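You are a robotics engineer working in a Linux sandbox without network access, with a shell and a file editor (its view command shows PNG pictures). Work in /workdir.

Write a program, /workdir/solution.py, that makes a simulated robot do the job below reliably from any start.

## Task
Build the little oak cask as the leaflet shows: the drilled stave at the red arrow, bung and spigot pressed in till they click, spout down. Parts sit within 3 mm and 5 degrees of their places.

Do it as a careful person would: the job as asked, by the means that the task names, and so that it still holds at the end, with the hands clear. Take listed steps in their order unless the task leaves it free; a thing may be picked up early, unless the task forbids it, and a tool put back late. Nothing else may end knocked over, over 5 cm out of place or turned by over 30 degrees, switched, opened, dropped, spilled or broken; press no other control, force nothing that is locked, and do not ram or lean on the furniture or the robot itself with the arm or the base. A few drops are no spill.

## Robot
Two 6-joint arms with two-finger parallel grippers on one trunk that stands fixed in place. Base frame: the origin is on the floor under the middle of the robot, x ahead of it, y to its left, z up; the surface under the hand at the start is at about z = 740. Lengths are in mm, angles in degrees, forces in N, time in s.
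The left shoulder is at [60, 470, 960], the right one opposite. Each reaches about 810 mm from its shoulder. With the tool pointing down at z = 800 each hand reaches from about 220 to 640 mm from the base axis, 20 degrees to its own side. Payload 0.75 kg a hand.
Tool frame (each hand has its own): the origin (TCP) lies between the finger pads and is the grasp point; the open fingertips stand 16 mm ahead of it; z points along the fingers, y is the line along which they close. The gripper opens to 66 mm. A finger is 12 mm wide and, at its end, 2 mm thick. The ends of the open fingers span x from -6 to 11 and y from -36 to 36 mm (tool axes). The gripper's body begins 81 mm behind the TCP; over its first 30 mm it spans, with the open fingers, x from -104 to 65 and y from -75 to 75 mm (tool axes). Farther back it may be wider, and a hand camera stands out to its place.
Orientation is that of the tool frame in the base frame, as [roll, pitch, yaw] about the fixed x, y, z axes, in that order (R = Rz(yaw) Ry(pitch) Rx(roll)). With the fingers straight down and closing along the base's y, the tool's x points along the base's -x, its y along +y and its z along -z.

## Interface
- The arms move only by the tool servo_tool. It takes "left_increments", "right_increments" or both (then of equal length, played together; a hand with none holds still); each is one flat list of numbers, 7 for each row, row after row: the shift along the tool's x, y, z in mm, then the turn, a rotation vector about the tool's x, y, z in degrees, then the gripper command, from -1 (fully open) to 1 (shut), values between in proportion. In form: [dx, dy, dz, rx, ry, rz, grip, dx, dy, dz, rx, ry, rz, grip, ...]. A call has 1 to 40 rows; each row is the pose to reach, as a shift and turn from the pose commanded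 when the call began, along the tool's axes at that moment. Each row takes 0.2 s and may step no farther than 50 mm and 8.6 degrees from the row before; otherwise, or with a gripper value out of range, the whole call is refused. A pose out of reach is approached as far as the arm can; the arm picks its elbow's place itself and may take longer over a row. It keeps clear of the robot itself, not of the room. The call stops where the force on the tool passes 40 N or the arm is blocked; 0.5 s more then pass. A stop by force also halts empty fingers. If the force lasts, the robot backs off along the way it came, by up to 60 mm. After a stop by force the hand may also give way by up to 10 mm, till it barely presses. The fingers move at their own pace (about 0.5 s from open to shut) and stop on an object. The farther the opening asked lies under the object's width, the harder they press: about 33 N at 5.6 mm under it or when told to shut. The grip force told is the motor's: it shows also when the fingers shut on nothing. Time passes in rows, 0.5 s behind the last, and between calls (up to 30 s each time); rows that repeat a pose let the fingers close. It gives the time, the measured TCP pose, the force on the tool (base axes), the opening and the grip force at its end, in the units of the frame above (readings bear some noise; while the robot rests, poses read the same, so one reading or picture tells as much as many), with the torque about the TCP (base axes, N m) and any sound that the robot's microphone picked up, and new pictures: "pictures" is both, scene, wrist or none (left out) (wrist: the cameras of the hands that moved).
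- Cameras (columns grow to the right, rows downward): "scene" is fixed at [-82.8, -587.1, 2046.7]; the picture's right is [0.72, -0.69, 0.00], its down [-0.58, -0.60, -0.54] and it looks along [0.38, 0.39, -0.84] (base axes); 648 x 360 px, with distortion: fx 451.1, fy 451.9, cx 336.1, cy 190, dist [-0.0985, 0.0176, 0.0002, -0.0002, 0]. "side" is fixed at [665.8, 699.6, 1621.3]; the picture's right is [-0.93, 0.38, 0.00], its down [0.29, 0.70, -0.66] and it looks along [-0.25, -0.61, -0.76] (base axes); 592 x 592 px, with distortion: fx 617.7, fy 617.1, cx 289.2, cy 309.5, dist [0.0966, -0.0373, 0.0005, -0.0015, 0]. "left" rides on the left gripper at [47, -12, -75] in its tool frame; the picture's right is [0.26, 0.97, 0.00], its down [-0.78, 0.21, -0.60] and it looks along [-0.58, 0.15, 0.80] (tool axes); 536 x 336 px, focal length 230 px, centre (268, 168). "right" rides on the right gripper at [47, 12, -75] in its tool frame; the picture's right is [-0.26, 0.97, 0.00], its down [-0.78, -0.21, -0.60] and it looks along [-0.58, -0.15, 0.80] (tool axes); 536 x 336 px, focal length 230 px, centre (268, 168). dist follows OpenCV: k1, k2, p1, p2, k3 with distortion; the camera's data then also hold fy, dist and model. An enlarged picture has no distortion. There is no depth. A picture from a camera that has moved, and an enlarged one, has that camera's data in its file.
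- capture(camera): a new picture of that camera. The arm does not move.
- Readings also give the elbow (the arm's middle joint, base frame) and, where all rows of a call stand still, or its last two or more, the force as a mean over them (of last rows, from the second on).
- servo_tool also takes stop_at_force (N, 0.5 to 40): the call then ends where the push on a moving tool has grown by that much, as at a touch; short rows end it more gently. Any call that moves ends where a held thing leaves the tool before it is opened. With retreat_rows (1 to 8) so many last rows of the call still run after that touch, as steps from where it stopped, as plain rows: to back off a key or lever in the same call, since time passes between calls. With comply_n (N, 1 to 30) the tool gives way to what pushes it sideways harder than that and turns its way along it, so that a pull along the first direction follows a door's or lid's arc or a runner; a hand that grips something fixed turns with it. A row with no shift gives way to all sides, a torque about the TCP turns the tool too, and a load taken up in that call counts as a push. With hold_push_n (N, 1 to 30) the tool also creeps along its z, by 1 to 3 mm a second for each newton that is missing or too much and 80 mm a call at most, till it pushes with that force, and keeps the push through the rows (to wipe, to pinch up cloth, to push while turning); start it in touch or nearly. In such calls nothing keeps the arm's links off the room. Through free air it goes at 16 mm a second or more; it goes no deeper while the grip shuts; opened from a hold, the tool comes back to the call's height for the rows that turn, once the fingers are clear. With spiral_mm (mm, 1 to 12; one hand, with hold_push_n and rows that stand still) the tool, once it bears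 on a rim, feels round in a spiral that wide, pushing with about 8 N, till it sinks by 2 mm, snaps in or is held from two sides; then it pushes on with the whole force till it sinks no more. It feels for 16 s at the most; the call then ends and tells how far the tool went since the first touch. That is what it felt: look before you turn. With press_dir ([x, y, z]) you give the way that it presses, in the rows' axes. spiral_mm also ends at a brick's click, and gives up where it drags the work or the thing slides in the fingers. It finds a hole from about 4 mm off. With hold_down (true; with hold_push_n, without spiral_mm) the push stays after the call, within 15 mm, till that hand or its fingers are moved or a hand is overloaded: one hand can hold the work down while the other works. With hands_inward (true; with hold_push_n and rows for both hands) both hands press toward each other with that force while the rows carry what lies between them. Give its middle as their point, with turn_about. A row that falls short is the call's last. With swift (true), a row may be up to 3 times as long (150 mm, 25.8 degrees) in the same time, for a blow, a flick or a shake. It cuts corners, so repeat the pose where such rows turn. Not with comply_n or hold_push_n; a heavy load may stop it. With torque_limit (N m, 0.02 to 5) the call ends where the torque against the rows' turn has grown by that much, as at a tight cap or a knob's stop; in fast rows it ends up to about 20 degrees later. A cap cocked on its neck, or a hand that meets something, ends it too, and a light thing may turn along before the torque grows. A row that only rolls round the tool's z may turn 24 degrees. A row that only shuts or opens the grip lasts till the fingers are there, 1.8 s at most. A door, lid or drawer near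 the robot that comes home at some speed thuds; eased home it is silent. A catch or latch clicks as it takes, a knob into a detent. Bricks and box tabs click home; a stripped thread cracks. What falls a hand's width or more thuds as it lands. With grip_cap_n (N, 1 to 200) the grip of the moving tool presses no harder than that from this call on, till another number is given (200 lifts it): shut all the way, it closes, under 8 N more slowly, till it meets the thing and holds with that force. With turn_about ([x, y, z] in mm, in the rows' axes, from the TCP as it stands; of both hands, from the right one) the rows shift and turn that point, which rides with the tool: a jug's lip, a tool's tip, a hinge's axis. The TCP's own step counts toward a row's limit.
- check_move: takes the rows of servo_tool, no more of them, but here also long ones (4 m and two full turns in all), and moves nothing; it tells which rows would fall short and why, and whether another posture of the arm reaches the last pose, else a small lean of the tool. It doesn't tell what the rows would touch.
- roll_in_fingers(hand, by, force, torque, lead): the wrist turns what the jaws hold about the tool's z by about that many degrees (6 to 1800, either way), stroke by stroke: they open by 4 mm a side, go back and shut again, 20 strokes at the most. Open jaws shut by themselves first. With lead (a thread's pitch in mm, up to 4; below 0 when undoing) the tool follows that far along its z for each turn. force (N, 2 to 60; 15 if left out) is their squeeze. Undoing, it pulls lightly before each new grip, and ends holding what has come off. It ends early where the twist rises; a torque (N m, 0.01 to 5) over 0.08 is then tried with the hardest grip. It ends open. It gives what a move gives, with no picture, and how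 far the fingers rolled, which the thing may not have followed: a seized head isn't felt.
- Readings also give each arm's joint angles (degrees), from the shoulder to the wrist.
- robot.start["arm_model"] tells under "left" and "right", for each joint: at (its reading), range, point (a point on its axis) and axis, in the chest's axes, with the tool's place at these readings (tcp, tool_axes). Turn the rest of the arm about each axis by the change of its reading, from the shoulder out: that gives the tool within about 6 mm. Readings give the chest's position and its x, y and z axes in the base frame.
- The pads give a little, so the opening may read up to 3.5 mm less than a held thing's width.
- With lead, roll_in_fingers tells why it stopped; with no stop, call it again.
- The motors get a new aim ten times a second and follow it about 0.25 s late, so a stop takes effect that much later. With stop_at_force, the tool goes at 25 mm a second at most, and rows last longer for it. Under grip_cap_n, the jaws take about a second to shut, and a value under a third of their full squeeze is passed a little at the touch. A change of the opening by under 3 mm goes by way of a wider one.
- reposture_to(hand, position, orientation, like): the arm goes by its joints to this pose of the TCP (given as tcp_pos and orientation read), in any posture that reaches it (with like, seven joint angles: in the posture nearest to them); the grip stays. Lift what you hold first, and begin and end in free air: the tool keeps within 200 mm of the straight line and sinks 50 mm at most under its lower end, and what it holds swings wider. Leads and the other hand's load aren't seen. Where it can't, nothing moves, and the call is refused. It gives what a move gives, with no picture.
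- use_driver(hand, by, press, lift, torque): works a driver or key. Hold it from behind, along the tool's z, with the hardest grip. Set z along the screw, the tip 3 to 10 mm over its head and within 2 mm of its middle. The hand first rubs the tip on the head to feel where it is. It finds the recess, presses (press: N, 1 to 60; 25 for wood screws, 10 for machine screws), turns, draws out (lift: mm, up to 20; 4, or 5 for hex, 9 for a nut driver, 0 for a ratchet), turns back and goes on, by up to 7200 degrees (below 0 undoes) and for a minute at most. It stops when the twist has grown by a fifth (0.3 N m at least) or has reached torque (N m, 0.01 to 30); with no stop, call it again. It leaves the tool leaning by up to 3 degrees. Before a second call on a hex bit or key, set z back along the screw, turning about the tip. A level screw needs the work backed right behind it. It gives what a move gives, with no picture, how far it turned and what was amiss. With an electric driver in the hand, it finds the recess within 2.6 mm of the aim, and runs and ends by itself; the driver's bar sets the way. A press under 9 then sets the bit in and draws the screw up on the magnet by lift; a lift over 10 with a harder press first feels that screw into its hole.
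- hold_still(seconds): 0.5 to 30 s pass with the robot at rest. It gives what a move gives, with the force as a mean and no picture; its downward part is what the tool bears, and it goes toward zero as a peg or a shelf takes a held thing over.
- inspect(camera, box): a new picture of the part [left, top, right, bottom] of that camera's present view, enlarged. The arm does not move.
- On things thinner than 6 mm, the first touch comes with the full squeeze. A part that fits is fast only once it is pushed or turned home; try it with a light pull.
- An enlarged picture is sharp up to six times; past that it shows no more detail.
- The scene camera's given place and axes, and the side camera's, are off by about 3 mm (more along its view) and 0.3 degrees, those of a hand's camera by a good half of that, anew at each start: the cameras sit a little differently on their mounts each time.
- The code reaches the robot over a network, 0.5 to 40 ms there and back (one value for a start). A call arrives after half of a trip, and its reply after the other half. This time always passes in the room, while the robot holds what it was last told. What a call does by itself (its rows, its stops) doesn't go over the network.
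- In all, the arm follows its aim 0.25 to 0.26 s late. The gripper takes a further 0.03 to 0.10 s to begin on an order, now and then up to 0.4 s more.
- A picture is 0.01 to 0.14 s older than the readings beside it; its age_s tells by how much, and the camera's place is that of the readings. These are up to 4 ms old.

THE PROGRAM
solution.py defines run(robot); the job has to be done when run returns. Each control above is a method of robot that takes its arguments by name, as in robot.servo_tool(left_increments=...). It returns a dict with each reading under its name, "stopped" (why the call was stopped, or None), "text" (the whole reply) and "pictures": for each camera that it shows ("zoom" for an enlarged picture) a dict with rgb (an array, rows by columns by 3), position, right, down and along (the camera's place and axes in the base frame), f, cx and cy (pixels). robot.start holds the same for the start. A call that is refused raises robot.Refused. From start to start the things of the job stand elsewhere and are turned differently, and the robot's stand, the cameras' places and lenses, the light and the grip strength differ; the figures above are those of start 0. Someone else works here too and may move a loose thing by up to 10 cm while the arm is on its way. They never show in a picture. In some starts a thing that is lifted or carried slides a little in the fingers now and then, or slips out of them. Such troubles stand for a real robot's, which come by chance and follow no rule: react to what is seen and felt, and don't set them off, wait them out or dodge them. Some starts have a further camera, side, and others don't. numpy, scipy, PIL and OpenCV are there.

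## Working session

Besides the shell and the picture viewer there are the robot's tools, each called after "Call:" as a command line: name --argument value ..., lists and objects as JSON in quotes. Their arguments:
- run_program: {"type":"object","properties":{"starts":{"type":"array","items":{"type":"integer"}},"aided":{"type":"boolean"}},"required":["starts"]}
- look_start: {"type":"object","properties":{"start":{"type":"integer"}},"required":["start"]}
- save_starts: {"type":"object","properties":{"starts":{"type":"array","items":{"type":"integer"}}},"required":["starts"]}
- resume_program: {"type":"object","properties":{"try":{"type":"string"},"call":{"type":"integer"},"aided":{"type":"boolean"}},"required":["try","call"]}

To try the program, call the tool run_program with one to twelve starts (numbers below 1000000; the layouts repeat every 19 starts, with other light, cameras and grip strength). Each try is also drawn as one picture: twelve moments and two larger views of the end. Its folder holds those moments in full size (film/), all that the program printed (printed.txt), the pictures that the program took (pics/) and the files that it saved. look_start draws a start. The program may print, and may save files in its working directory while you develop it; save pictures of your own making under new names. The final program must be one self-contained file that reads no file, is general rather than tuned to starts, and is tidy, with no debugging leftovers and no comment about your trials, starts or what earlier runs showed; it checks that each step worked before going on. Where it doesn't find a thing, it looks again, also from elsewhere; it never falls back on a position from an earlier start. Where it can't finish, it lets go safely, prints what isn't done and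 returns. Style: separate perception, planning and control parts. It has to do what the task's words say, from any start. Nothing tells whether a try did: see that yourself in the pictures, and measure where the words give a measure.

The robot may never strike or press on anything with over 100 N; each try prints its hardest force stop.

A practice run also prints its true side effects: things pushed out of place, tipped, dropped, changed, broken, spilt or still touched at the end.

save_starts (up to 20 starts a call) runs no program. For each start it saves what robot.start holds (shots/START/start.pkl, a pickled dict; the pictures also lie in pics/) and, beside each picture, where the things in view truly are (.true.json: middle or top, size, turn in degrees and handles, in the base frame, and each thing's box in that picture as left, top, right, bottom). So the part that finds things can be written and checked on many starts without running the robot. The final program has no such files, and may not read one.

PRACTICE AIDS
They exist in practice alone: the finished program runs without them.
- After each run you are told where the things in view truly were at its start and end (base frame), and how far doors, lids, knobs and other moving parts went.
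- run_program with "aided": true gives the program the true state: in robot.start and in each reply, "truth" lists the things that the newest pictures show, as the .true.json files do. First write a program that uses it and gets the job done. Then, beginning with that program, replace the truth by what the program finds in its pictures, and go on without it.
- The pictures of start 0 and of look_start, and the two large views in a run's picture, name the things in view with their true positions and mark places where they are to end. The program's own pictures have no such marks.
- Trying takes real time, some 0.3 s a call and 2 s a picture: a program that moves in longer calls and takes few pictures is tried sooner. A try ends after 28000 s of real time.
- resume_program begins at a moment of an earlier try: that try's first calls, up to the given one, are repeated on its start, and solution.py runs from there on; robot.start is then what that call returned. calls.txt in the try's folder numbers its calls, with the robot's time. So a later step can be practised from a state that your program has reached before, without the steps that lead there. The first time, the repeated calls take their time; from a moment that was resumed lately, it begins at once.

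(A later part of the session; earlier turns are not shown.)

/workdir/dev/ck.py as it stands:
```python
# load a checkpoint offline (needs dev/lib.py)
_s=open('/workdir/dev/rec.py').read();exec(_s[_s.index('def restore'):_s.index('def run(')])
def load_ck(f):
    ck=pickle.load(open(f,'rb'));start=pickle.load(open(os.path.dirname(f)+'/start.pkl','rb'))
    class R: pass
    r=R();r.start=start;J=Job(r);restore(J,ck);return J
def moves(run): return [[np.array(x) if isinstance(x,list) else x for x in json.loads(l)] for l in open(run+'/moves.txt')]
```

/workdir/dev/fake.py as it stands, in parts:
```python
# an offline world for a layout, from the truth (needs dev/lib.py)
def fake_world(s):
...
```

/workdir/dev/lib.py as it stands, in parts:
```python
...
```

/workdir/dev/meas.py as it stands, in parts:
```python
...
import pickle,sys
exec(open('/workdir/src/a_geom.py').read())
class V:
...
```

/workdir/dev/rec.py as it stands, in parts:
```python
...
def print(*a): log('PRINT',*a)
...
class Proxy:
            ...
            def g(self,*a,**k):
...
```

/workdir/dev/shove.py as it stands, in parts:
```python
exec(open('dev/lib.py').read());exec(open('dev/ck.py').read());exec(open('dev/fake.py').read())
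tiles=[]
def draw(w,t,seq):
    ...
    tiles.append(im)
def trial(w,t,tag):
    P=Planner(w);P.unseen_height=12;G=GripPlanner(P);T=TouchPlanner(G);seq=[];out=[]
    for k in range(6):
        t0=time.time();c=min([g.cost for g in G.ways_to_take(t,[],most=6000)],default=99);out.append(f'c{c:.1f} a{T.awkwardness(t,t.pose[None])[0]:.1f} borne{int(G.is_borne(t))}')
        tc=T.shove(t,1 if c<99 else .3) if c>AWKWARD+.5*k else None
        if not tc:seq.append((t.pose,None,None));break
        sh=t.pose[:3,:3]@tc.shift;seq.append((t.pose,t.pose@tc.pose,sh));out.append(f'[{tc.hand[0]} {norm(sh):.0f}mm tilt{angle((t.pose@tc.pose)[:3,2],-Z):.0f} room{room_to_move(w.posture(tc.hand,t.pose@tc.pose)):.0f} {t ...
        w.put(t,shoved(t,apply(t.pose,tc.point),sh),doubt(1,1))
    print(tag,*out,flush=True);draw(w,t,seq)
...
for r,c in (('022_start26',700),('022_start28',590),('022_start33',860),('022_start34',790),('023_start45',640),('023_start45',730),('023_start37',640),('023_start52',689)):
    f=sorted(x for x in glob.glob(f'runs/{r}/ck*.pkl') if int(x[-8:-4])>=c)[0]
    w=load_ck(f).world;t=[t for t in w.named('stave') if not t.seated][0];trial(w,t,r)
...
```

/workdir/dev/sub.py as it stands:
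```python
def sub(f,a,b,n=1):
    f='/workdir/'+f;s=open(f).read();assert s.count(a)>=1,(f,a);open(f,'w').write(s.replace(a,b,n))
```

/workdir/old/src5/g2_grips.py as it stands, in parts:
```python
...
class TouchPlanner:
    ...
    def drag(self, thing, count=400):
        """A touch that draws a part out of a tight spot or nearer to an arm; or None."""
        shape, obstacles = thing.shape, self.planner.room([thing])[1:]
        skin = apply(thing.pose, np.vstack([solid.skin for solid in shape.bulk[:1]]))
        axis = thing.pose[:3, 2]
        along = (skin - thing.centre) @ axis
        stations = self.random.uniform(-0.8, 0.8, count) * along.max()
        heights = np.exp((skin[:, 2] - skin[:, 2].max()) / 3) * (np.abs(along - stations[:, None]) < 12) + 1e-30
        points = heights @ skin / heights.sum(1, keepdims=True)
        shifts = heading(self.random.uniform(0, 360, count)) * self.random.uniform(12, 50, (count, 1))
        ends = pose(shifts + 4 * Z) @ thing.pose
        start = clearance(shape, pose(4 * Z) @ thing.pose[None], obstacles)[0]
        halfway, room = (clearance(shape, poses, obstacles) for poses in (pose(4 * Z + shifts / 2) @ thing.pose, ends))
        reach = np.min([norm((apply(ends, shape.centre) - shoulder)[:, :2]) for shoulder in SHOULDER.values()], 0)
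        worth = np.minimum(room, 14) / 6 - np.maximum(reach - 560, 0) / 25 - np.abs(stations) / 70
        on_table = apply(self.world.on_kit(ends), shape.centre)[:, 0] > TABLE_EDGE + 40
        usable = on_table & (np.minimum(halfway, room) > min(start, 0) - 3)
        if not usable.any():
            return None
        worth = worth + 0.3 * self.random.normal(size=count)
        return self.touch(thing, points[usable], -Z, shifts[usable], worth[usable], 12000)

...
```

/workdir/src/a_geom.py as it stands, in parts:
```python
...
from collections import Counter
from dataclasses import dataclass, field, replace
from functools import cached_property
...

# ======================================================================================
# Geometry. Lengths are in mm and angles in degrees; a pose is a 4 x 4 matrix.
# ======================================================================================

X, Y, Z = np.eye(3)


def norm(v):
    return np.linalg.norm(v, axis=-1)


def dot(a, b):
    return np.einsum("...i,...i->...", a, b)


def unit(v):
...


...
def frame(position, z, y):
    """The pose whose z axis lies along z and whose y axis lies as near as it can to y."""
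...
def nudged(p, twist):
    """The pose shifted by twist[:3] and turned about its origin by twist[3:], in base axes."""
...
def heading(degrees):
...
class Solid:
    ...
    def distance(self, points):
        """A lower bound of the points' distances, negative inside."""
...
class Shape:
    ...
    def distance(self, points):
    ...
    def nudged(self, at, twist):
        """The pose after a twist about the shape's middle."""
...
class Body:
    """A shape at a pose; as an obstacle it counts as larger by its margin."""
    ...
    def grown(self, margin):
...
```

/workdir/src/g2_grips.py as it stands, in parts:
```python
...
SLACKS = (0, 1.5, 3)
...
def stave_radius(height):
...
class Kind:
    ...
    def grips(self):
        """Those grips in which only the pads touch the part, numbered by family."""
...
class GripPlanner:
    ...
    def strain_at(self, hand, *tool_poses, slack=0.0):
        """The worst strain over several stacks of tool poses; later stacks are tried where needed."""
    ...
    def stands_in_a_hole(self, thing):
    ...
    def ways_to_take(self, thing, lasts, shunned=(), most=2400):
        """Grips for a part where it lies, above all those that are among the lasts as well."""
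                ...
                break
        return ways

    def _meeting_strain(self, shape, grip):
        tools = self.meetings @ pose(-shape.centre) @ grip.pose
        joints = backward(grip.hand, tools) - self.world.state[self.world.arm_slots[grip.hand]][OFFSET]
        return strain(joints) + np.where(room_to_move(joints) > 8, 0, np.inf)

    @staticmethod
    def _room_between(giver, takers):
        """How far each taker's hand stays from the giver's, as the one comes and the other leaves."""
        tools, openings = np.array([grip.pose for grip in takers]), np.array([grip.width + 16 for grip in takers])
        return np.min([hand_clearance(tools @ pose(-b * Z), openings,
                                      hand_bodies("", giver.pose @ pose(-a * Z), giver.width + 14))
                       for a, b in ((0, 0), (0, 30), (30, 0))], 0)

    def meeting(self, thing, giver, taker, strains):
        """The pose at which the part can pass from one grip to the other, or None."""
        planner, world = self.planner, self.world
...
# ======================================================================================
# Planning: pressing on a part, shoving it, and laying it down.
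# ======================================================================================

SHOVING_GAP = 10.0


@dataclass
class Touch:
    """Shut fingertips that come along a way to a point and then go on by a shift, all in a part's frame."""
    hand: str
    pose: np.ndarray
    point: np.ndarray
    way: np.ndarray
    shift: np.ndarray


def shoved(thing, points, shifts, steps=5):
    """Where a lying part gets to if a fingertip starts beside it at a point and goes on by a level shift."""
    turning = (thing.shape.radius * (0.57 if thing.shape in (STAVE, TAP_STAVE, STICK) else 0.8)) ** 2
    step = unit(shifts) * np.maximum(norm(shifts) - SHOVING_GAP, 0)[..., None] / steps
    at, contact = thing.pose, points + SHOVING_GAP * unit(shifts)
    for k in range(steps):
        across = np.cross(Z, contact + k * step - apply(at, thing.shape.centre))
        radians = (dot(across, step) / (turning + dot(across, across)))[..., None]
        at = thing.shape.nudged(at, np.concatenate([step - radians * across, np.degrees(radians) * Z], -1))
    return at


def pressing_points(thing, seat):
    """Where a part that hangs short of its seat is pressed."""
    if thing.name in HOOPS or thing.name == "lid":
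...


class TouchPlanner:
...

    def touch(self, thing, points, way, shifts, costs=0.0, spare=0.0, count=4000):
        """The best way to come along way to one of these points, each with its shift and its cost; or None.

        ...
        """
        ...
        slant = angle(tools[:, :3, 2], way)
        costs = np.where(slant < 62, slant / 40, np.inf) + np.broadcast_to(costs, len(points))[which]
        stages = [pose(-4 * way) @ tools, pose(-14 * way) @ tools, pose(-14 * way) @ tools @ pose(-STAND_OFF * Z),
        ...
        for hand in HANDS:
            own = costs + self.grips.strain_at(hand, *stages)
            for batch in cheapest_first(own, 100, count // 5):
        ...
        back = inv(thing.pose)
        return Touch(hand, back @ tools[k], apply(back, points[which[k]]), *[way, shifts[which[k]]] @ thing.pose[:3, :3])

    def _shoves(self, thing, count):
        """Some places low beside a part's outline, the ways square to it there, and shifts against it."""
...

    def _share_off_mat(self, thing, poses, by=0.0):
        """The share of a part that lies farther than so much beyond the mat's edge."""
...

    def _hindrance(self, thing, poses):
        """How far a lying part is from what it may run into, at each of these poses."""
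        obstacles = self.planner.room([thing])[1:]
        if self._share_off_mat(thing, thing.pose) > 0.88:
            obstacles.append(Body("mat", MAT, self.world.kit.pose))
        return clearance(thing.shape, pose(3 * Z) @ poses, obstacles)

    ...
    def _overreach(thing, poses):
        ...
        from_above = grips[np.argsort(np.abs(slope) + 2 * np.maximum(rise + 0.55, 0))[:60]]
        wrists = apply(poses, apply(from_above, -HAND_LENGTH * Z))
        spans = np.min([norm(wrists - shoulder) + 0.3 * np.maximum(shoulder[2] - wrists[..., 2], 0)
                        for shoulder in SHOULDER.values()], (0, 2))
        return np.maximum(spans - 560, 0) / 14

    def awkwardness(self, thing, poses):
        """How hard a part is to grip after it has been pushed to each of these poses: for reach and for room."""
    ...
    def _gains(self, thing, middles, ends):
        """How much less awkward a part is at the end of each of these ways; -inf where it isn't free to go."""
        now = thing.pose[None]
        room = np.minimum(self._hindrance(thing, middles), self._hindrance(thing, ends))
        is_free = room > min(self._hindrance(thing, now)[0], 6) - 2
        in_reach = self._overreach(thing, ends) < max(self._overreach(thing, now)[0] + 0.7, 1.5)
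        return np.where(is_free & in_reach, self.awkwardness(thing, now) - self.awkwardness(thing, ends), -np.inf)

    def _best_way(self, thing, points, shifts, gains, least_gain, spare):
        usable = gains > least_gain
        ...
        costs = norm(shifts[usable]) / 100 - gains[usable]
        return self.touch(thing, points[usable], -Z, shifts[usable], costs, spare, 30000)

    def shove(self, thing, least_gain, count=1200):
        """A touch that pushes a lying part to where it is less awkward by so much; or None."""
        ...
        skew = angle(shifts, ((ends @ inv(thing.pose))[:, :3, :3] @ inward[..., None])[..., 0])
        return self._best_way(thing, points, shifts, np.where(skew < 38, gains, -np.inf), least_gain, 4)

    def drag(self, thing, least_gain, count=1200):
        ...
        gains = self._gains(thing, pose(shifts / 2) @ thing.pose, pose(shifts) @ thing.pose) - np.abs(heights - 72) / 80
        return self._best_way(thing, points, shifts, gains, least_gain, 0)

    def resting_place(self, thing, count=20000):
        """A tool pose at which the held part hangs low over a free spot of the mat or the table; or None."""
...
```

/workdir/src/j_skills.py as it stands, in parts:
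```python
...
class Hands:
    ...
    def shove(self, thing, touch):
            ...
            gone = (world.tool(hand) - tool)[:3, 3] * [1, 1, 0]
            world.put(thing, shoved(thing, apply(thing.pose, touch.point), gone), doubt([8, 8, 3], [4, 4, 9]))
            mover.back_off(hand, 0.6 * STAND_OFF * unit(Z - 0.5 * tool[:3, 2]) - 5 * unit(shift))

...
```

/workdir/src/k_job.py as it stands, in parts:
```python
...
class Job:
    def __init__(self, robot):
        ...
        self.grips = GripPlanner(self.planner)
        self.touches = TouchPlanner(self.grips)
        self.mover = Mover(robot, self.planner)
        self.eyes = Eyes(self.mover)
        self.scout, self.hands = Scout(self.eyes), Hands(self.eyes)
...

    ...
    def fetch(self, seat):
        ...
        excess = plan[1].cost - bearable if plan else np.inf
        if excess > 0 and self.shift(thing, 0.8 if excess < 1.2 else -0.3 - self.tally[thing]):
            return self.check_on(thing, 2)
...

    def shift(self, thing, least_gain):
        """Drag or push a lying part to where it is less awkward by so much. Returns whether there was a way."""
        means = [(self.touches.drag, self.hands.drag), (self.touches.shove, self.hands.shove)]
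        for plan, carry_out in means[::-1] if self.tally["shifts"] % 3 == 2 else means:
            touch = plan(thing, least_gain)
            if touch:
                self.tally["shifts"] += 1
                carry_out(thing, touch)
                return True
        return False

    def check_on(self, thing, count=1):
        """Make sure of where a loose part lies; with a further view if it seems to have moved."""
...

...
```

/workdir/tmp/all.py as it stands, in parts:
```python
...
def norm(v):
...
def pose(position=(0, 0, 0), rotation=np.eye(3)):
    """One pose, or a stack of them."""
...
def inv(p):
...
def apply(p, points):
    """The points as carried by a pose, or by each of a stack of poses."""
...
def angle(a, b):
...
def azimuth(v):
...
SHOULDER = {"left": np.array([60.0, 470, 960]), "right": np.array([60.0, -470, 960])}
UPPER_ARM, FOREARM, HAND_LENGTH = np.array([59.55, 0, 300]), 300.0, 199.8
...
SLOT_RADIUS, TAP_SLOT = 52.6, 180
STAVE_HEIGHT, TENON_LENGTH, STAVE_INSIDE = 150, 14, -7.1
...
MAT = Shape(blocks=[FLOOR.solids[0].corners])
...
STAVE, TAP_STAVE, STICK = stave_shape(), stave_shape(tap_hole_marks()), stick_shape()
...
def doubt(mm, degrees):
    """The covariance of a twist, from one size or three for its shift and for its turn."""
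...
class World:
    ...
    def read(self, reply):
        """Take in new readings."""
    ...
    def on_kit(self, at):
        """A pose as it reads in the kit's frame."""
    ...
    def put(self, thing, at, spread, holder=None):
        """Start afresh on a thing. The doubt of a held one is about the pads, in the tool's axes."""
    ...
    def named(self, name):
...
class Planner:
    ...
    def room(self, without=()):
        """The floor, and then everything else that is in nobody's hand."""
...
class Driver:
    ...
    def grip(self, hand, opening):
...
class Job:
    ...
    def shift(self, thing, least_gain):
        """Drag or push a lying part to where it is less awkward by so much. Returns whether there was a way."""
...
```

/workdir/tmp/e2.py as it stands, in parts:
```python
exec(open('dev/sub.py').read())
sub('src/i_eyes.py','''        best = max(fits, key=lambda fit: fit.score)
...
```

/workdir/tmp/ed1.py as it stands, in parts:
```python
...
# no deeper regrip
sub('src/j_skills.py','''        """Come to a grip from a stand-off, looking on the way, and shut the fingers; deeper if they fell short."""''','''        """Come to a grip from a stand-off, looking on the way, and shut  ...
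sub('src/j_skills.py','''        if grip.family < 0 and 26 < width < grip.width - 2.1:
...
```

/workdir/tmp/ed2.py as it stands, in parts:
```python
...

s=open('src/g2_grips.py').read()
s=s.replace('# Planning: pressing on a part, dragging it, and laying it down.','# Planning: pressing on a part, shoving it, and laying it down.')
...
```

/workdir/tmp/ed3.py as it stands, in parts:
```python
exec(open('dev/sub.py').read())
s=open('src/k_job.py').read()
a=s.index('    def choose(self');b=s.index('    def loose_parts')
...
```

```bash
cd /workdir; cat > tmp/e1.py <<'E'
exec(open('dev/sub.py').read())
f='src/g2_grips.py'
sub(f,'''SHOVING_GAP = 10.0
''','''SHOVING_GAP = 10.0
# Beyond the lesser slant it is no longer the pads that touch, but the smooth backs of the fingers.
MOST_SLANT, MOST_SLANT_FOR_FRICTION = 62, 32
''')
sub(f,'''    def touch(self, thing, points, way, shifts, costs=0.0, spare=0.0, count=4000):''','''    def touch(self, thing, points, way, shifts, costs=0.0, count=4000, spare=0.0, slack=0.0, most_slant=MOST_SLANT):''')
sub(f,'''np.where(slant < 62, slant / 40, np.inf)''','''np.where(slant < most_slant, slant / 40, np.inf)''')
sub(f,'''own = costs + self.grips.strain_at(hand, *stages)''','''own = costs + self.grips.strain_at(hand, *stages, slack=slack)''')
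sub(f,'''    @staticmethod
    def _overreach(thing, poses):
        """How hard it is for the arms to reach a lying part from above, at each of these poses."""''','''    def _overreach(self, thing, poses):
        """How hard it is for the arms to reach a lying part from above and past the cask, at each of these poses."""''')
sub(f,'''        wrists = apply(poses, apply(from_above, -HAND_LENGTH * Z))
''','''        wrists, palms = (apply(poses, apply(from_above, -share * HAND_LENGTH * Z)) for share in (1, 0.5))
''')
sub(f,'''for shoulder in SHOULDER.values()], (0, 2))
        return np.maximum(spans - 560, 0) / 14''','''for shoulder in SHOULDER.values()], 0)
        to_cask = norm((palms - self.world.kit.pose[:3, 3])[..., :2])
        return (np.maximum(spans - 560, 0) + np.maximum(145 - to_cask, 0)).min(1) / 14''')
sub(f,'''    def _best_way(self, thing, points, shifts, gains, least_gain, spare):''','''    def _best_way(self, thing, points, shifts, gains, least_gain, **limits):''')
sub(f,'''costs, spare, 30000)''','''costs, 30000, **limits)''')
sub(f,'''        return self._best_way(thing, points, shifts, np.where(skew < 38, gains, -np.inf), least_gain, 4)''','''        gains = np.where(skew < 38, gains, -np.inf)
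        return self._best_way(thing, points, shifts, gains, least_gain, spare=4, slack=SLACKS[1])''')
sub(f,'''gains, least_gain, 0)''','''gains, least_gain, most_slant=MOST_SLANT_FOR_FRICTION)''')
E
python tmp/e1.py; cat > dev/shift.py <<'E'
# shift.py case... : simulate the shifting of awkward staves
exec(open('dev/lib.py').read());exec(open('dev/ck.py').read());exec(open('dev/fake.py').read())
_s=open('dev/shove.py').read();exec(_s[_s.index('tiles=[]'):_s.index('def trial')])
def trial(w,t,tag,seed=1):
    P=Planner(w);P.random=np.random.default_rng(seed);P.unseen_height=12;G=GripPlanner(P);T=TouchPlanner(G);seq=[];out=[];fails=0;k=0
    while k<6 and fails<3:
        t0=time.time();ws=G.ways_to_take(t,[],most=6000);c=min([g.cost for g in ws],default=99);p=w.on_kit(t.pose)
        out.append(f'{apply(p,t.shape.centre)[:2].round()}y{azimuth(p[:3,2]):.0f} c{c:.1f} a{T.awkwardness(t,t.pose[None])[0]:.1f}')
        ex=c-3.3-.4*k;tc=None
        if ex<=0:break
        means=[T.drag,T.shove]
        for m in means[::-1] if k%3==2 else means:
            tc=m(t,.8 if ex<1.2 else -.3-fails)
            if tc:break
        if not tc:
            if c<99:break
            fails+=1;out.pop();out.append('none');continue
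        sh=t.pose[:3,:3]@tc.shift;seq.append((t.pose,t.pose@tc.pose,sh));out.append(f'[{m.__name__} {tc.hand[0]} {norm(sh):.0f}mm t{angle((t.pose@tc.pose)[:3,2],-Z):.0f} {time.time()-t0:.0f}s]')
        w.put(t,shoved(t,apply(t.pose,tc.point),sh) if m==T.shove else pose(sh)@t.pose,doubt(1,1));k+=1
    seq.append((t.pose,None,None));print(tag,*out,flush=True);draw(w,t,seq)
for a in sys.argv[2:]:
    r,c,*seed=a.split(':')
    if r.isdigit():
        w=fake_world(int(r));t=min(w.things,key=lambda t:norm(apply(inv(w.kit.pose),t.centre)[:2]-eval(c)));w.things=[x for x in w.things if 'stave' not in x.name or x is t]
    else:
        f=sorted(x for x in glob.glob(f'runs/{r}/ck*.pkl') if int(x[-8:-4])>=int(c))[0]
        w=load_ck(f).world;t=[t for t in w.named('stave') if not t.seated][0]
    trial(w,t,a,*map(int,seed))
while len(tiles)%4:tiles.append(tiles[0]*0)
cv2.imwrite(sys.argv[1],np.vstack([np.hstack(tiles[k:k+4]) for k in range(0,len(tiles),4)])[...,::-1])
E
(timeout 400 python -u dev/shift.py tmp/m.png 026_start66:595 026_start66:595:2 022_start28:590 023_start47:596 026_start66:879 026_start66:919 > tmp/o1.txt 2>&1 & timeout 400 python -u dev/shift.py tmp/m2.png 7:93,183 14:105,216 15:106,227 022_start26:700 022_start33:860 022_start34:790 023_start45:640 023_start37:640 026_start46:560 > tmp/o2.txt 2>&1; wait); cat tmp/o1.txt tmp/o2.txt
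```

```text
026_start66:595 [173. 115.]y52 c99.0 a10.4 [shove l 27mm t36 1s] [183. 108.]y61 c99.0 a9.3 [shove l 73mm t42 0s] [162.  52.]y69 c99.0 a3.2 [shove l 25mm t42 1s] [168.  40.]y64 c2.7 a3.1
026_start66:595:2 [173. 115.]y52 c99.0 a10.4 [shove l 25mm t38 1s] none none [180. 102.]y51 c99.0 a10.0 [shove l 30mm t47 1s] none
022_start28:590 [175. 123.]y51 c99.0 a11.6 [shove l 41mm t42 1s] [191.  99.]y61 c99.0 a9.5 [shove l 61mm t42 0s] [173.  53.]y68 c3.2 a3.8
023_start47:596 [175. 120.]y53 c99.0 a10.5 [shove l 26mm t44 1s] [182. 110.]y61 c99.0 a9.0 [shove l 61mm t43 1s] [164.  64.]y68 c99.0 a4.1 [shove l 25mm t42 1s] none [170.  52.]y63 c99.0 a4.2 [shove l 41mm t44 1s] [160.  25.]y69 c1.5 a3.2
026_start66:879 [164.  80.]y64 c99.0 a6.4 [shove l 50mm t42 2s] none none [151.  47.]y72 c99.0 a4.7 [shove r 26mm t31 3s] [156.  62.]y70 c99.0 a5.0 [shove l 38mm t41 1s] [149.  36.]y74 c3.0 a5.3
026_start66:919 none none none
7:93,183 [ 93. 183.]y104 c3.4 a2.1 [drag l 23mm t23 2s] [105. 203.]y104 c1.6 a0.2
14:105,216 [105. 216.]y103 c3.6 a4.1 [shove l 65mm t41 1s] [131. 246.]y130 c0.9 a1.6
15:106,227 [106. 227.]y79 c6.5 a5.6 [drag l 75mm t24 1s] [100. 301.]y79 c4.0 a4.0 [drag l 61mm t17 2s] [ 99. 362.]y79 c1.1 a3.1
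022_start26:700 [128. 186.]y130 c1.4 a2.0
022_start33:860 [101. 276.]y90 c6.3 a2.6 [drag l 27mm t28 2s] [ 88. 299.]y90 c99.0 a1.5 [drag l 17mm t20 2s] [ 87. 316.]y90 c99.0 a1.3 [drag l 22mm t16 5s] [ 86. 338.]y90 c4.2 a1.2
022_start34:790 [148. 226.]y82 c99.0 a10.0 [drag l 78mm t31 0s] [154. 303.]y82 c11.8 a8.1 [drag l 84mm t30 1s] [151. 388.]y82 c8.3 a7.0 [shove l 71mm t40 1s] [183. 375.]y48 c2.0 a4.1
023_start45:640 [ 93. 183.]y104 c3.2 a2.0
023_start37:640 [-54. 429.]y-179 c1.5 a9.0
026_start46:560 none none none
```

```bash
cd /workdir; sed -n 1,30p src/a_geom.py; cat > tmp/e2.py <<'E'
exec(open('dev/sub.py').read())
f='src/g2_grips.py'
s=open(f).read()
a=s.index('    def _shoves(self');b=s.index('    def resting_place')
body=s[a:b]
keep=body[body.index('    def _share_off_mat'):body.index('    def _best_way')]
s=s[:a]+s[b:]
s=s.rstrip('\n')+'''


# ======================================================================================
# Planning: shoving or dragging a lying part to where it can be gripped.
# ======================================================================================

SHOVING_GAP = 10.0
# At more slant it is no longer the pads that touch, but the smooth backs of the fingers.
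MOST_SLANT_FOR_FRICTION = 32


'''+s[s.index('def shoved'):s.index('def pressing_points')]+'''@contextmanager
def supposing(thing, at):
    """Plan as if a part lay at another pose."""
    real, thing.pose = thing.pose, at
    try:
        yield
    finally:
        thing.pose = real


@dataclass
class Shift:
    """A touch that moves a part, whether it does so from on top, where the part gets to, and how unwelcome it is."""
    touch: Touch
    is_drag: bool
    end: np.ndarray
    cost: float


class ShiftPlanner:
    def __init__(self, touches):
        self.touches, self.grips, self.planner = touches, touches.grips, touches.planner
        self.world, self.random = touches.world, touches.random

'''+keep+'''    def _feasible(self, thing, is_drag, points, shifts, risks, **limits):
        """Yield those of these moves that a hand can make and that end differently, the most promising first."""
        middles, ends = (pose(part) @ thing.pose if is_drag else shoved(thing, points, part) for part in (shifts / 2, shifts))
        risks = risks + norm(shifts) / 100
        costs, corners = risks - self._gains(thing, middles, ends), apply(ends, thing.shape.corners[::5])
        left = np.flatnonzero(costs < 4)
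        while len(left):
            is_alike = norm(corners[left] - corners[left[costs[left].argmin()]]).max(1) < 18
            some, left = left[is_alike], left[~is_alike]
            touch = self.touches.touch(thing, points[some], -Z, shifts[some], costs[some], 1500, **limits)
            if touch:
                yield Shift(touch, is_drag, ends[some[touch.choice]], risks[some[touch.choice]])

    def _shoves(self, thing, count=2000):
        """Pushes from low beside a part's outline, about square to it."""
        corners = apply(thing.pose, thing.shape.corners)
        outline = corners[ConvexHull(corners[:, :2]).vertices] * [1, 1, 0]
        sides = np.roll(outline, -1, 0) - outline
        k = self.random.choice(len(sides), count, p=norm(sides) / norm(sides).sum())
        inward = np.cross(Z, unit(sides[k]))
        ways = unit(inward + unit(sides[k]) * self.random.uniform(-0.6, 0.6, (count, 1)))
        points = outline[k] + sides[k] * self.random.random((count, 1))
        skin = apply(thing.pose, np.vstack([solid.skin for solid in thing.shape.bulk]))
        bottoms = np.array([skin[norm((skin - point)[:, :2]) < 22, 2].min() for point in points])
        points += np.outer(bottoms + self.random.uniform(2.5, 6, count), Z) - ways * self.random.uniform(7, 22, (count, 1))
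        shifts = ways * self.random.uniform(25, 85, (count, 1))
        turns = (shoved(thing, points, shifts) @ inv(thing.pose))[:, :3, :3]
        is_square = angle(shifts, (turns @ inward[..., None])[..., 0]) < 38
        toward_end = np.abs((points + SHOVING_GAP * ways - thing.centre) @ thing.pose[:3, 2])
        risks = np.where(is_square, 0.5 + np.clip((toward_end - 55) / 10, 0, 1.3), np.inf)
        return self._feasible(thing, False, points, shifts, risks, spare=4, slack=SLACKS[1])

    def _drags(self, thing, count=1200):
        """Touches on top of a stave that lies flat, which take it along by friction."""
        if "stave" not in thing.name or abs(thing.pose[2, 0]) < 0.8:
            return ()
        heights = self.random.uniform(20, 130, count)
        tops = np.where(thing.pose[2, 0] < 0, STAVE_INSIDE, stave_radius(heights) - SLOT_RADIUS)
        points = apply(thing.pose, np.outer(tops, X) + np.outer(heights, Z))
        shifts = heading(self.random.uniform(0, 360, count)) * self.random.uniform(15, 85, (count, 1))
        return self._feasible(thing, True, points, shifts, np.abs(heights - 72) / 80, most_slant=MOST_SLANT_FOR_FRICTION)

    def _trouble(self, thing):
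        """How hard a lying part is to take: by its best grip and, as there may be none, by its awkwardness."""
        costs = [grip.cost for grip in self.grips.ways_to_take(thing, [])]
        return min([*costs, 7]) + self.awkwardness(thing, thing.pose[None])[0] / 2

    def _best(self, thing, distrust, depth):
        """The first of the best row of up to so many shifts, or None. Its cost includes the trouble that is left."""
        shifts = [shift for means in (self._drags, self._shoves) for shift in itertools.islice(means(thing), 2 + 2 * depth)]
        for shift in shifts:
            with supposing(thing, shift.end):
                further = depth > 1 and self._best(thing, distrust, depth - 1)
                shift.cost += distrust * shift.is_drag + min(self._trouble(thing), further.cost if further else np.inf)
        return min(shifts, key=lambda shift: shift.cost, default=None)

    def plan(self, thing, least_gain, distrust):
        """A shift that lessens the trouble with a part by so much, or None; distrust counts against drags."""
        if self.grips.stands_in_a_hole(thing):
            return None
        shift = self._best(thing, distrust, 1)
        if shift and shift.cost > 8:
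            shift = self._best(thing, distrust, 2)
        return shift if shift and shift.cost < self._trouble(thing) - least_gain else None
'''
a=s.index('def shoved');b=s.index('def pressing_points');s=s[:a]+s[b:]
open(f,'w').write(s)
sub(f,'''# Planning: pressing on a part, shoving it, and laying it down.
# ======================================================================================

SHOVING_GAP = 10.0
# Beyond the lesser slant it is no longer the pads that touch, but the smooth backs of the fingers.
MOST_SLANT, MOST_SLANT_FOR_FRICTION = 62, 32
''','''# Planning: pressing on a part, and laying it down.
# ======================================================================================
''')
sub(f,'most_slant=MOST_SLANT):','most_slant=62):')
sub(f,'''    """Shut fingertips that come along a way to a point and then go on by a shift, all in a part's frame."""
    hand: str
''','''    """Shut fingertips that come along a way to a point and then go on by a shift, all in a part's frame.

    choice tells which of the points on offer it is.
    """
    hand: str
    choice: int
''')
sub(f,'Touch(hand, back @ tools[k],','Touch(hand, which[k], back @ tools[k],')
sub('src/a_geom.py','from dataclasses','from contextlib import contextmanager\nfrom dataclasses')
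f='src/k_job.py'
s=open(f).read();a=s.index('    def shift(self');b=s.index('    def check_on')
s=s[:a]+'''    def shift(self, thing, least_gain):
        """Drag or push a lying part to where it gives less trouble by so much. Returns whether there was a way."""
        shift = self.shifts.plan(thing, least_gain, 0.7 * self.tally["drags in a row"])
        if shift:
            self.tally["shifts"] += 1
            self.tally["drags in a row"] = shift.is_drag * (self.tally["drags in a row"] + 1)
            (self.hands.drag if shift.is_drag else self.hands.shove)(thing, shift.touch)
        return bool(shift)

'''+s[b:]
open(f,'w').write(s)
sub(f,'0.8 if excess < 1.2 else -0.3 - self.tally[thing]','0.3 if excess < 1.2 else -1.5 - self.tally[thing]')
sub(f,'''        self.touches = TouchPlanner(self.grips)
''','''        self.touches = TouchPlanner(self.grips)
        self.shifts = ShiftPlanner(self.touches)
''')
f='dev/shift.py'
sub(f,'T=TouchPlanner(G)','T=ShiftPlanner(TouchPlanner(G));nd=0')
s=open(f).read();a=s.index('        means=[');b=s.index('        if not tc:')
s=s[:a]+'        S=T.plan(t,.3 if ex<1.2 else -1.5-fails,.7*nd);tc=S and S.touch\n'+s[b:]
s=s.replace('{m.__name__}','{"drag" if S.is_drag else "shove"} {S.cost:.1f}').replace("w.put(t,shoved(t,apply(t.pose,tc.point),sh) if m==T.shove else pose(sh)@t.pose,doubt(1,1));k+=1","sh=sh*P.random.uniform(.75,1)+P.random.normal(size=3)*[2,2,0];nd=S.is_drag*(nd+1);w.put(t,pose(sh)@t.pose if S.is_drag else shoved(t,apply(t.pose,tc.point)+P.random.normal(size=3)*[2,2,0],sh),doubt(1,1));k+=1")
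open(f,'w').write(s)
E
python tmp/e2.py
(timeout 400 python -u dev/shift.py tmp/m.png 026_start66:595 026_start66:595:2 026_start66:595:3 022_start28:590 023_start47:596 026_start66:879 > tmp/o1.txt 2>&1 & timeout 400 python -u dev/shift.py tmp/m2.png 7:93,183 14:105,216 15:106,227 022_start33:860 022_start34:790 026_start46:567 > tmp/o2.txt 2>&1; wait); cat tmp/o1.txt tmp/o2.txt
```

```text
import copy
import itertools
from collections import Counter
from dataclasses import dataclass, field, replace
from functools import cached_property

import cv2
import numpy as np
from scipy.linalg import block_diag
from scipy.sparse.csgraph import dijkstra
from scipy.spatial import ConvexHull, cKDTree
from scipy.spatial.transform import Rotation

# ======================================================================================
# Geometry. Lengths are in mm and angles in degrees; a pose is a 4 x 4 matrix.
# ======================================================================================

X, Y, Z = np.eye(3)


def norm(v):
    return np.linalg.norm(v, axis=-1)


def dot(a, b):
    return np.einsum("...i,...i->...", a, b)


def unit(v):
    v = np.asarray(v, float)
026_start66:595 [173. 115.]y52 c99.0 a10.4 [shove 12.4 l 27mm t38 8s] [179. 111.]y57 c99.0 a9.8 [shove 10.5 l 52mm t43 13s] [161.  79.]y64 c99.0 a6.8 [shove 9.5 l 65mm t40 15s] [146.  45.]y74 c4.2 a6.3
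026_start66:595:2 [173. 115.]y52 c99.0 a10.4 [shove 13.2 l 26mm t41 7s] none none none
026_start66:595:3 [173. 115.]y52 c99.0 a10.4 [shove 12.7 l 27mm t40 9s] [175. 108.]y53 c99.0 a10.1 [shove 6.9 l 36mm t43 18s] none none none
022_start28:590 [175. 123.]y51 c99.0 a11.6 [shove 6.6 l 38mm t40 20s] [189. 101.]y56 c99.0 a10.2 [shove 7.9 l 58mm t48 9s] [173.  71.]y66 c99.0 a5.1 [shove 5.4 l 82mm t44 5s] [158.  19.]y77 c1.1 a3.2
023_start47:596 [175. 120.]y53 c99.0 a10.5 [shove 12.1 l 26mm t39 15s] [179. 113.]y57 c99.0 a9.6 [shove 9.2 l 38mm t39 15s] [171.  98.]y62 c99.0 a6.9 [shove 8.3 l 71mm t40 19s] [154.  55.]y75 c99.0 a4.8 [shove 6.8 l 43mm t40 6s] [151.  35.]y78 c2.1 a5.1
026_start66:879 [164.  80.]y64 c99.0 a6.4 [shove 9.9 l 39mm t40 15s] [157.  65.]y68 c99.0 a5.6 [shove 7.6 l 64mm t39 5s] [144.  25.]y78 c2.0 a6.3
7:93,183 [ 93. 183.]y104 c3.4 a2.1 [drag 2.2 l 62mm t27 10s] [105. 236.]y104 c1.5 a0.2
14:105,216 [105. 216.]y103 c3.6 a4.1 [shove 2.7 l 84mm t38 7s] [141. 260.]y122 c1.0 a4.3
15:106,227 [106. 227.]y79 c6.5 a5.6 [shove 5.4 l 27mm t35 8s] [101. 231.]y87 c3.5 a3.9
022_start33:860 [101. 276.]y90 c6.3 a2.6 [drag 3.0 l 17mm t22 126s] [ 93. 287.]y90 c7.3 a1.9 [drag 3.8 l 77mm t23 11s] [ 93. 345.]y90 c2.1 a1.6
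022_start34:790 [148. 226.]y82 c99.0 a10.0 [shove 11.9 l 26mm t36 49s] [153. 221.]y87 c10.8 a8.5 [drag 10.9 l 85mm t32 47s] [146. 287.]y87 c8.8 a8.7 [drag 8.0 l 82mm t32 67s] [157. 357.]y87 c10.4 a7.6 [shove 7.6 l 56mm t32 5s] [175. 366.]y109 c4.2 a6.0
026_start46:567 [229. 275.]y29 c3.2 a4.2
```

```bash
cd /workdir; grep -n "def nudged" -A8 src/a_geom.py; grep -n "def on_kit" -A4 src/e_world.py; cat > tmp/e3.py <<'E'
exec(open('dev/sub.py').read())
f='src/g2_grips.py'
s=open(f).read();a=s.index('def shoved');b=s.index('@contextmanager')
s=s[:a]+'''def pushed(shape, at, contact, step):
    """How a lying shape slides and turns if a point of it is made to take a small level step."""
    turning = (shape.radius * (0.57 if shape in (STAVE, TAP_STAVE, STICK) else 0.8)) ** 2
    across = np.cross(Z, contact - apply(at, shape.centre))
    radians = (dot(across, step) / (turning + dot(across, across)))[..., None]
    return shape.nudged(at, np.concatenate([step - radians * across, np.degrees(radians) * Z], -1))


def shoved(world, thing, points, shifts, steps=8):
    """Where a lying part gets to if a fingertip starts beside it at each point and goes on by a level shift.

    A part beyond the mat slides along the mat's edge when it meets it.
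    """
    def inmost(at):
        corners = apply(at, thing.shape.corners)
        beyond = apply(inv(world.kit.pose), corners)[..., 0] - MAT.corners[:, 0].max()
        return corners[np.arange(len(at)), beyond.argmin(1)], beyond.min(1)

    step = unit(shifts) * np.maximum(norm(shifts) - SHOVING_GAP, 0)[:, None] / steps
    at, contact = np.tile(thing.pose, (len(points), 1, 1)), points + SHOVING_GAP * unit(shifts)
    is_beyond = inmost(at)[1][0] > -3
    for k in range(steps):
        at = pushed(thing.shape, at, contact + k * step, step)
        if is_beyond:
            corners, beyond = inmost(at)
            at = pushed(thing.shape, at, corners, np.outer(np.maximum(-beyond, 0), world.kit.pose[:3, 0]))
    return at


'''+s[b:]
open(f,'w').write(s)
sub(f,'''        middles, ends = (pose(part) @ thing.pose if is_drag else shoved(thing, points, part) for part in (shifts / 2, shifts))
''','''        middles, ends = (pose(part) @ thing.pose if is_drag else shoved(self.world, thing, points, part)
                         for part in (shifts / 2, shifts))
''')
sub(f,'''        left = np.flatnonzero(costs < 4)
''','''        room = np.min([body.distance(tips) for body in self.planner.room([thing])[1:] for tips in (points, points + shifts)], 0)
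        left = np.flatnonzero((costs < 4) & (room > 3))
''')
sub(f,'costs[some], 1500,','costs[some], 1000,')
sub(f,'turns = (shoved(thing, points','turns = (shoved(self.world, thing, points')
sub(f,'''    def _hindrance(self, thing, poses):
        """How far a lying part is from what it may run into, at each of these poses."""
        obstacles = self.planner.room([thing])[1:]
        if self._share_off_mat(thing, thing.pose) > 0.88:
            obstacles.append(Body("mat", MAT, self.world.kit.pose))
''','''    def _hindrance(self, thing, poses, overlap=0.0):
        """How far a lying part is from what it may run into, at each of these poses; it may overlap the mat by so much."""
        obstacles = self.planner.room([thing])[1:]
        if self._share_off_mat(thing, thing.pose) > 0.88:
            obstacles.append(Body("mat", MAT, self.world.kit.pose).grown(-overlap))
''')
sub(f,'''        room = np.minimum(self._hindrance(thing, middles), self._hindrance(thing, ends))
        is_free = room > min(self._hindrance(thing, now)[0], 6) - 2
''','''        room = np.minimum(self._hindrance(thing, middles, 5), self._hindrance(thing, ends, 5))
        is_free = room > min(self._hindrance(thing, now, 5)[0], 6) - 2
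''')
sub('src/j_skills.py','''            world.put(thing, shoved(thing, apply(thing.pose, touch.point), gone), doubt([8, 8, 3], [4, 4, 9]))
''','''            likely = shoved(world, thing, apply(thing.pose, touch.point)[None], gone[None])[0]
            world.put(thing, likely, doubt([8, 8, 3], [4, 4, 9]))
''')
sub('dev/shift.py','shoved(t,apply(t.pose,tc.point)+P.random.normal(size=3)*[2,2,0],sh)','shoved(w,t,apply(t.pose,tc.point)+P.random.normal(size=(1,3))*[2,2,0],sh[None])[0]')
sub('dev/shift.py',"fails+=1;out.pop();","fails+=1;")
E
python tmp/e3.py
(timeout 150 python -u dev/shift.py tmp/m.png 026_start66:595 026_start66:595:2 026_start66:595:3 026_start66:919 > tmp/o1.txt 2>&1 & timeout 150 python -u dev/shift.py tmp/m2.png 022_start28:590 023_start47:596 022_start33:860 > tmp/o2.txt 2>&1; wait); cat tmp/o1.txt tmp/o2.txt
```

```text
77:def nudged(p, twist):
78-    """The pose shifted by twist[:3] and turned about its origin by twist[3:], in base axes."""
79-    return pose(p[..., :3, 3] + twist[..., :3], rot(twist[..., 3:]) @ p[..., :3, :3])
80-
81-
82-def twist_between(a, b):
83-    return np.concatenate([b[..., :3, 3] - a[..., :3, 3], rotvec(b @ inv(a))], -1)
84-
85-
--
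259:    def nudged(self, at, twist):
260-        """The pose after a twist about the shape's middle."""
261-        return nudged(at @ pose(self.centre), twist) @ pose(-self.centre)
262-
263-    def twist(self, a, b):
264-        return twist_between(a @ pose(self.centre), b @ pose(self.centre))
265-
266-
267-class Body:
126:    def on_kit(self, at):
127-        """A pose as it reads in the kit's frame."""
128-        return inv(self.kit.pose) @ at
129-
130-    def add(self, name, shape, at, spread):
026_start66:595 [173. 115.]y52 c99.0 a10.4 [shove 11.3 l 66mm t38 22s] [157.  79.]y62 c99.0 a7.8 [shove 8.9 l 81mm t40 40s] [141.  25.]y80 c2.4 a7.3
026_start66:595:2 [173. 115.]y52 c99.0 a10.4 [shove 10.7 l 66mm t44 22s] [157.  82.]y62 c99.0 a7.9 [shove 8.2 l 76mm t38 44s] [145.  37.]y75 c3.2 a6.4
022_start28:590 [175. 123.]y51 c99.0 a11.6 [shove 10.1 l 79mm t45 25s] [161.  78.]y58 c99.0 a8.7 [shove 8.4 l 66mm t40 26s] [147.  35.]y72 c3.0 a5.6
023_start47:596 [175. 120.]y53 c99.0 a10.5 [shove 12.4 l 25mm t38 19s] [181. 114.]y59 c99.0 a9.5 [shove 9.4 l 58mm t43 31s] [163.  77.]y68 c99.0 a5.2 [shove 7.3 l 57mm t40 4s] [150.  40.]y77 c2.9 a5.6
```

```bash
cd /workdir; cat > tmp/e4.py <<'E'
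exec(open('dev/sub.py').read())
f='src/g2_grips.py'
sub(f,'''        middles, ends = (pose(part) @ thing.pose if''','''        tips = np.array([points, points + shifts])
        room = np.min([body.distance(tips) for body in self.planner.room([thing])[1:]], (0, 1))
        reach = np.min([norm(tips - shoulder).max(0) for shoulder in SHOULDER.values()], 0)
        points, shifts, risks = (column[np.isfinite(risks) & (room > 3) & (reach < 785)] for column in (points, shifts, risks))
        if not len(points):
            return
        middles, ends = (pose(part) @ thing.pose if''')
sub(f,'''        room = np.min([body.distance(tips) for body in self.planner.room([thing])[1:] for tips in (points, points + shifts)], 0)
        left = np.flatnonzero((costs < 4) & (room > 3))
''','''        left = np.flatnonzero(costs < 4)
''')
E
python tmp/e4.py; (timeout 100 python -m cProfile -s cumtime dev/shift.py tmp/m.png 026_start66:919 2>&1 | head -32 | cut -c1-160) ; awk '$1>=752 && $1<=826' runs/026_start40/log.txt | grep -v -E "^ *[0-9]+ +[0-9.]+ +[0-9]+ +(v[0-9]+ |pre )" | cut -c1-170
```

```text
026_start66:919 [170.  76.]y56 c99.0 a7.6 [shove 8.0 l 67mm t45 4s] [155.  40.]y65 c99.0 a5.6 [shove 7.4 l 33mm t43 6s] [150.  23.]y69 c2.6 a5.5
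         9681652 function calls (9666645 primitive calls) in 12.456 seconds

   Ordered by: cumulative time

   ncalls  tottime  percall  cumtime  percall filename:lineno(function)
    425/1    0.008    0.000   12.462   12.462 {built-in method builtins.exec}
        1    0.000    0.000   12.462   12.462 shift.py:1(<module>)
        1    0.001    0.001   11.493   11.493 shift.py:4(trial)
    17043    1.515    0.000    9.316    0.001 all.py:1231(clearance)
     5653    0.079    0.000    8.839    0.002 all.py:1251(hand_clearance)
        8    0.209    0.026    8.510    1.064 all.py:1687(ways_to_take)
        2    0.000    0.000    8.027    4.013 all.py:2103(plan)
       94    0.066    0.001    7.333    0.078 all.py:1642(_open_hand)
        2    0.000    0.000    6.565    3.282 all.py:2094(_best)
        5    0.000    0.000    5.103    1.021 all.py:2089(_trouble)
   181194    2.179    0.000    3.101    0.000 all.py:165(distance)
        7    0.002    0.000    2.744    0.392 all.py:2040(_feasible)
   270380    2.384    0.000    2.744    0.000 all.py:70(apply)
       32    0.025    0.001    1.931    0.060 all.py:1885(touch)
   551921    1.299    0.000    1.299    0.000 {method 'reduce' of 'numpy.ufunc' objects}
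       63    0.003    0.000    1.012    0.016 __init__.py:1(<module>)
   175442    0.124    0.000    0.981    0.000 all.py:22(norm)
        1    0.001    0.001    0.878    0.878 all.py:1(<module>)
      644    0.020    0.000    0.862    0.001 all.py:1633(strain_at)
   175442    0.467    0.000    0.840    0.000 _linalg.py:2623(norm)
   181825    0.068    0.000    0.815    0.000 {method 'max' of 'numpy.ndarray' objects}
   182025    0.041    0.000    0.748    0.000 _methods.py:41(_amax)
   164025    0.056    0.000    0.700    0.000 all.py:273(centre)
        4    0.000    0.000    0.693    0.173 all.py:2032(_gains)
   167940    0.182    0.000    0.588    0.000 numeric.py:680(flatnonzero)
     1576    0.299    0.000    0.576    0.000 all.py:355(backward)
 757 1518.5   413  hover .
 761 1520.7   415   miss [71.28  2.    1.19] tip [-0.73 -1.87 71.28] rot [-0.58  1.1 ] sd 0.23
 765 1523.9   416   miss [75.23  0.17  0.42] tip [ 0.15 -0.08 75.23] rot [-0.42  0.14] sd 0.2
 769 1526.0   417  miss [67.93  1.02  0.14] tip [ 1.01 -0.09 67.93] rot [-0.08 -0.13] sd 0.22
 770 1528.4   417  grip right 15.9 -> 16.0 F [9.0, 12.3, 1.3]
 771 1531.0   417  == CK steel hoop S(0) seated 12
 771 1531.0   417  examine S(0)
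 775 1531.0   421   miss fit steel hoop 4 views 63/0.52/241 [45.67  0.95  7.08] NOT HOME
 779 1543.6   426   miss fit steel hoop 6 views 94/0.51/371 [45.3   1.2   7.59] NOT HOME
 779 1543.6   431  press steel hoop@[  0.  -0. 128.] T(left,p[ 0. 60. 16.],s[-1. -1. -8.],z[ 0.08 -0.76 -0.65]) .
 782 1559.4   432   grip left 0.0 -> 0.2 F [1.4, -1.0, -2.9]
 786 1565.0   432   lean left [-0.  0. -5.] F [1.2, -2.3, 2.8] off [ -2.43   2.77 -14.65] ok
 787 1566.3   432   lean left [-0.  0. -5.] F [2.2, -1.3, 6.0] off [ -2.29   1.95 -10.4 ] ok
 790 1571.3   432  == CK steel hoop S(0) seated 12
 790 1571.3   432  examine S(0)
 794 1571.3   435   miss fit steel hoop 4 views 65/0.60/193 [39.38  1.    9.95] NOT HOME
 798 1586.1   440   miss fit steel hoop 6 views 87/0.51/342 [39.59  1.78  9.33] NOT HOME
 798 1586.1   447  PRINT Setback: no hand can press on the steel hoop.
 798 1586.1   447  == CK steel hoop S(0) seated 12
 798 1586.1   447  examine S(0)
 802 1586.1   451   miss fit steel hoop 4 views 63/0.56/216 [39.53  1.33 10.42] NOT HOME
 806 1607.8   457   miss fit steel hoop 6 views 101/0.52/389 [39.38  1.65 10.37] NOT HOME
 806 1607.8   464  press steel hoop@[ -1.  -1. 122.] T(right,p[ 20. -56.  16.],s[-1.  1. -8.],z[-0.07  0.83 -0.56]) .
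 809 1625.7   465   grip right 0.0 -> 0.0 F [5.0, 1.9, -2.0]
 813 1631.7   465   lean right [ 0. -0. -5.] F [0.6, 0.5, 2.5] off [ -4.95  -2.74 -20.06] ok
 816 1636.7   465  == CK steel hoop S(0) seated 12
 816 1636.7   465  examine S(0)
 820 1636.7   467   miss fit steel hoop 4 views 62/0.64/157 [-0.31  0.36  0.47] home
 820 1636.7   467  == CK brass hoop S(0) seated 13
 820 1636.7   474  check_on brass hoop@[-149. -331.  -31.]
 823 1652.2   475  take brass hoop@[-149. -332.  -32.] G(right,w3,o21,c0.2,f12,p[-49.  29.  16.],y[-0.87  0.5   0.  ],z[-0.25 -0.43 -0.87])
```

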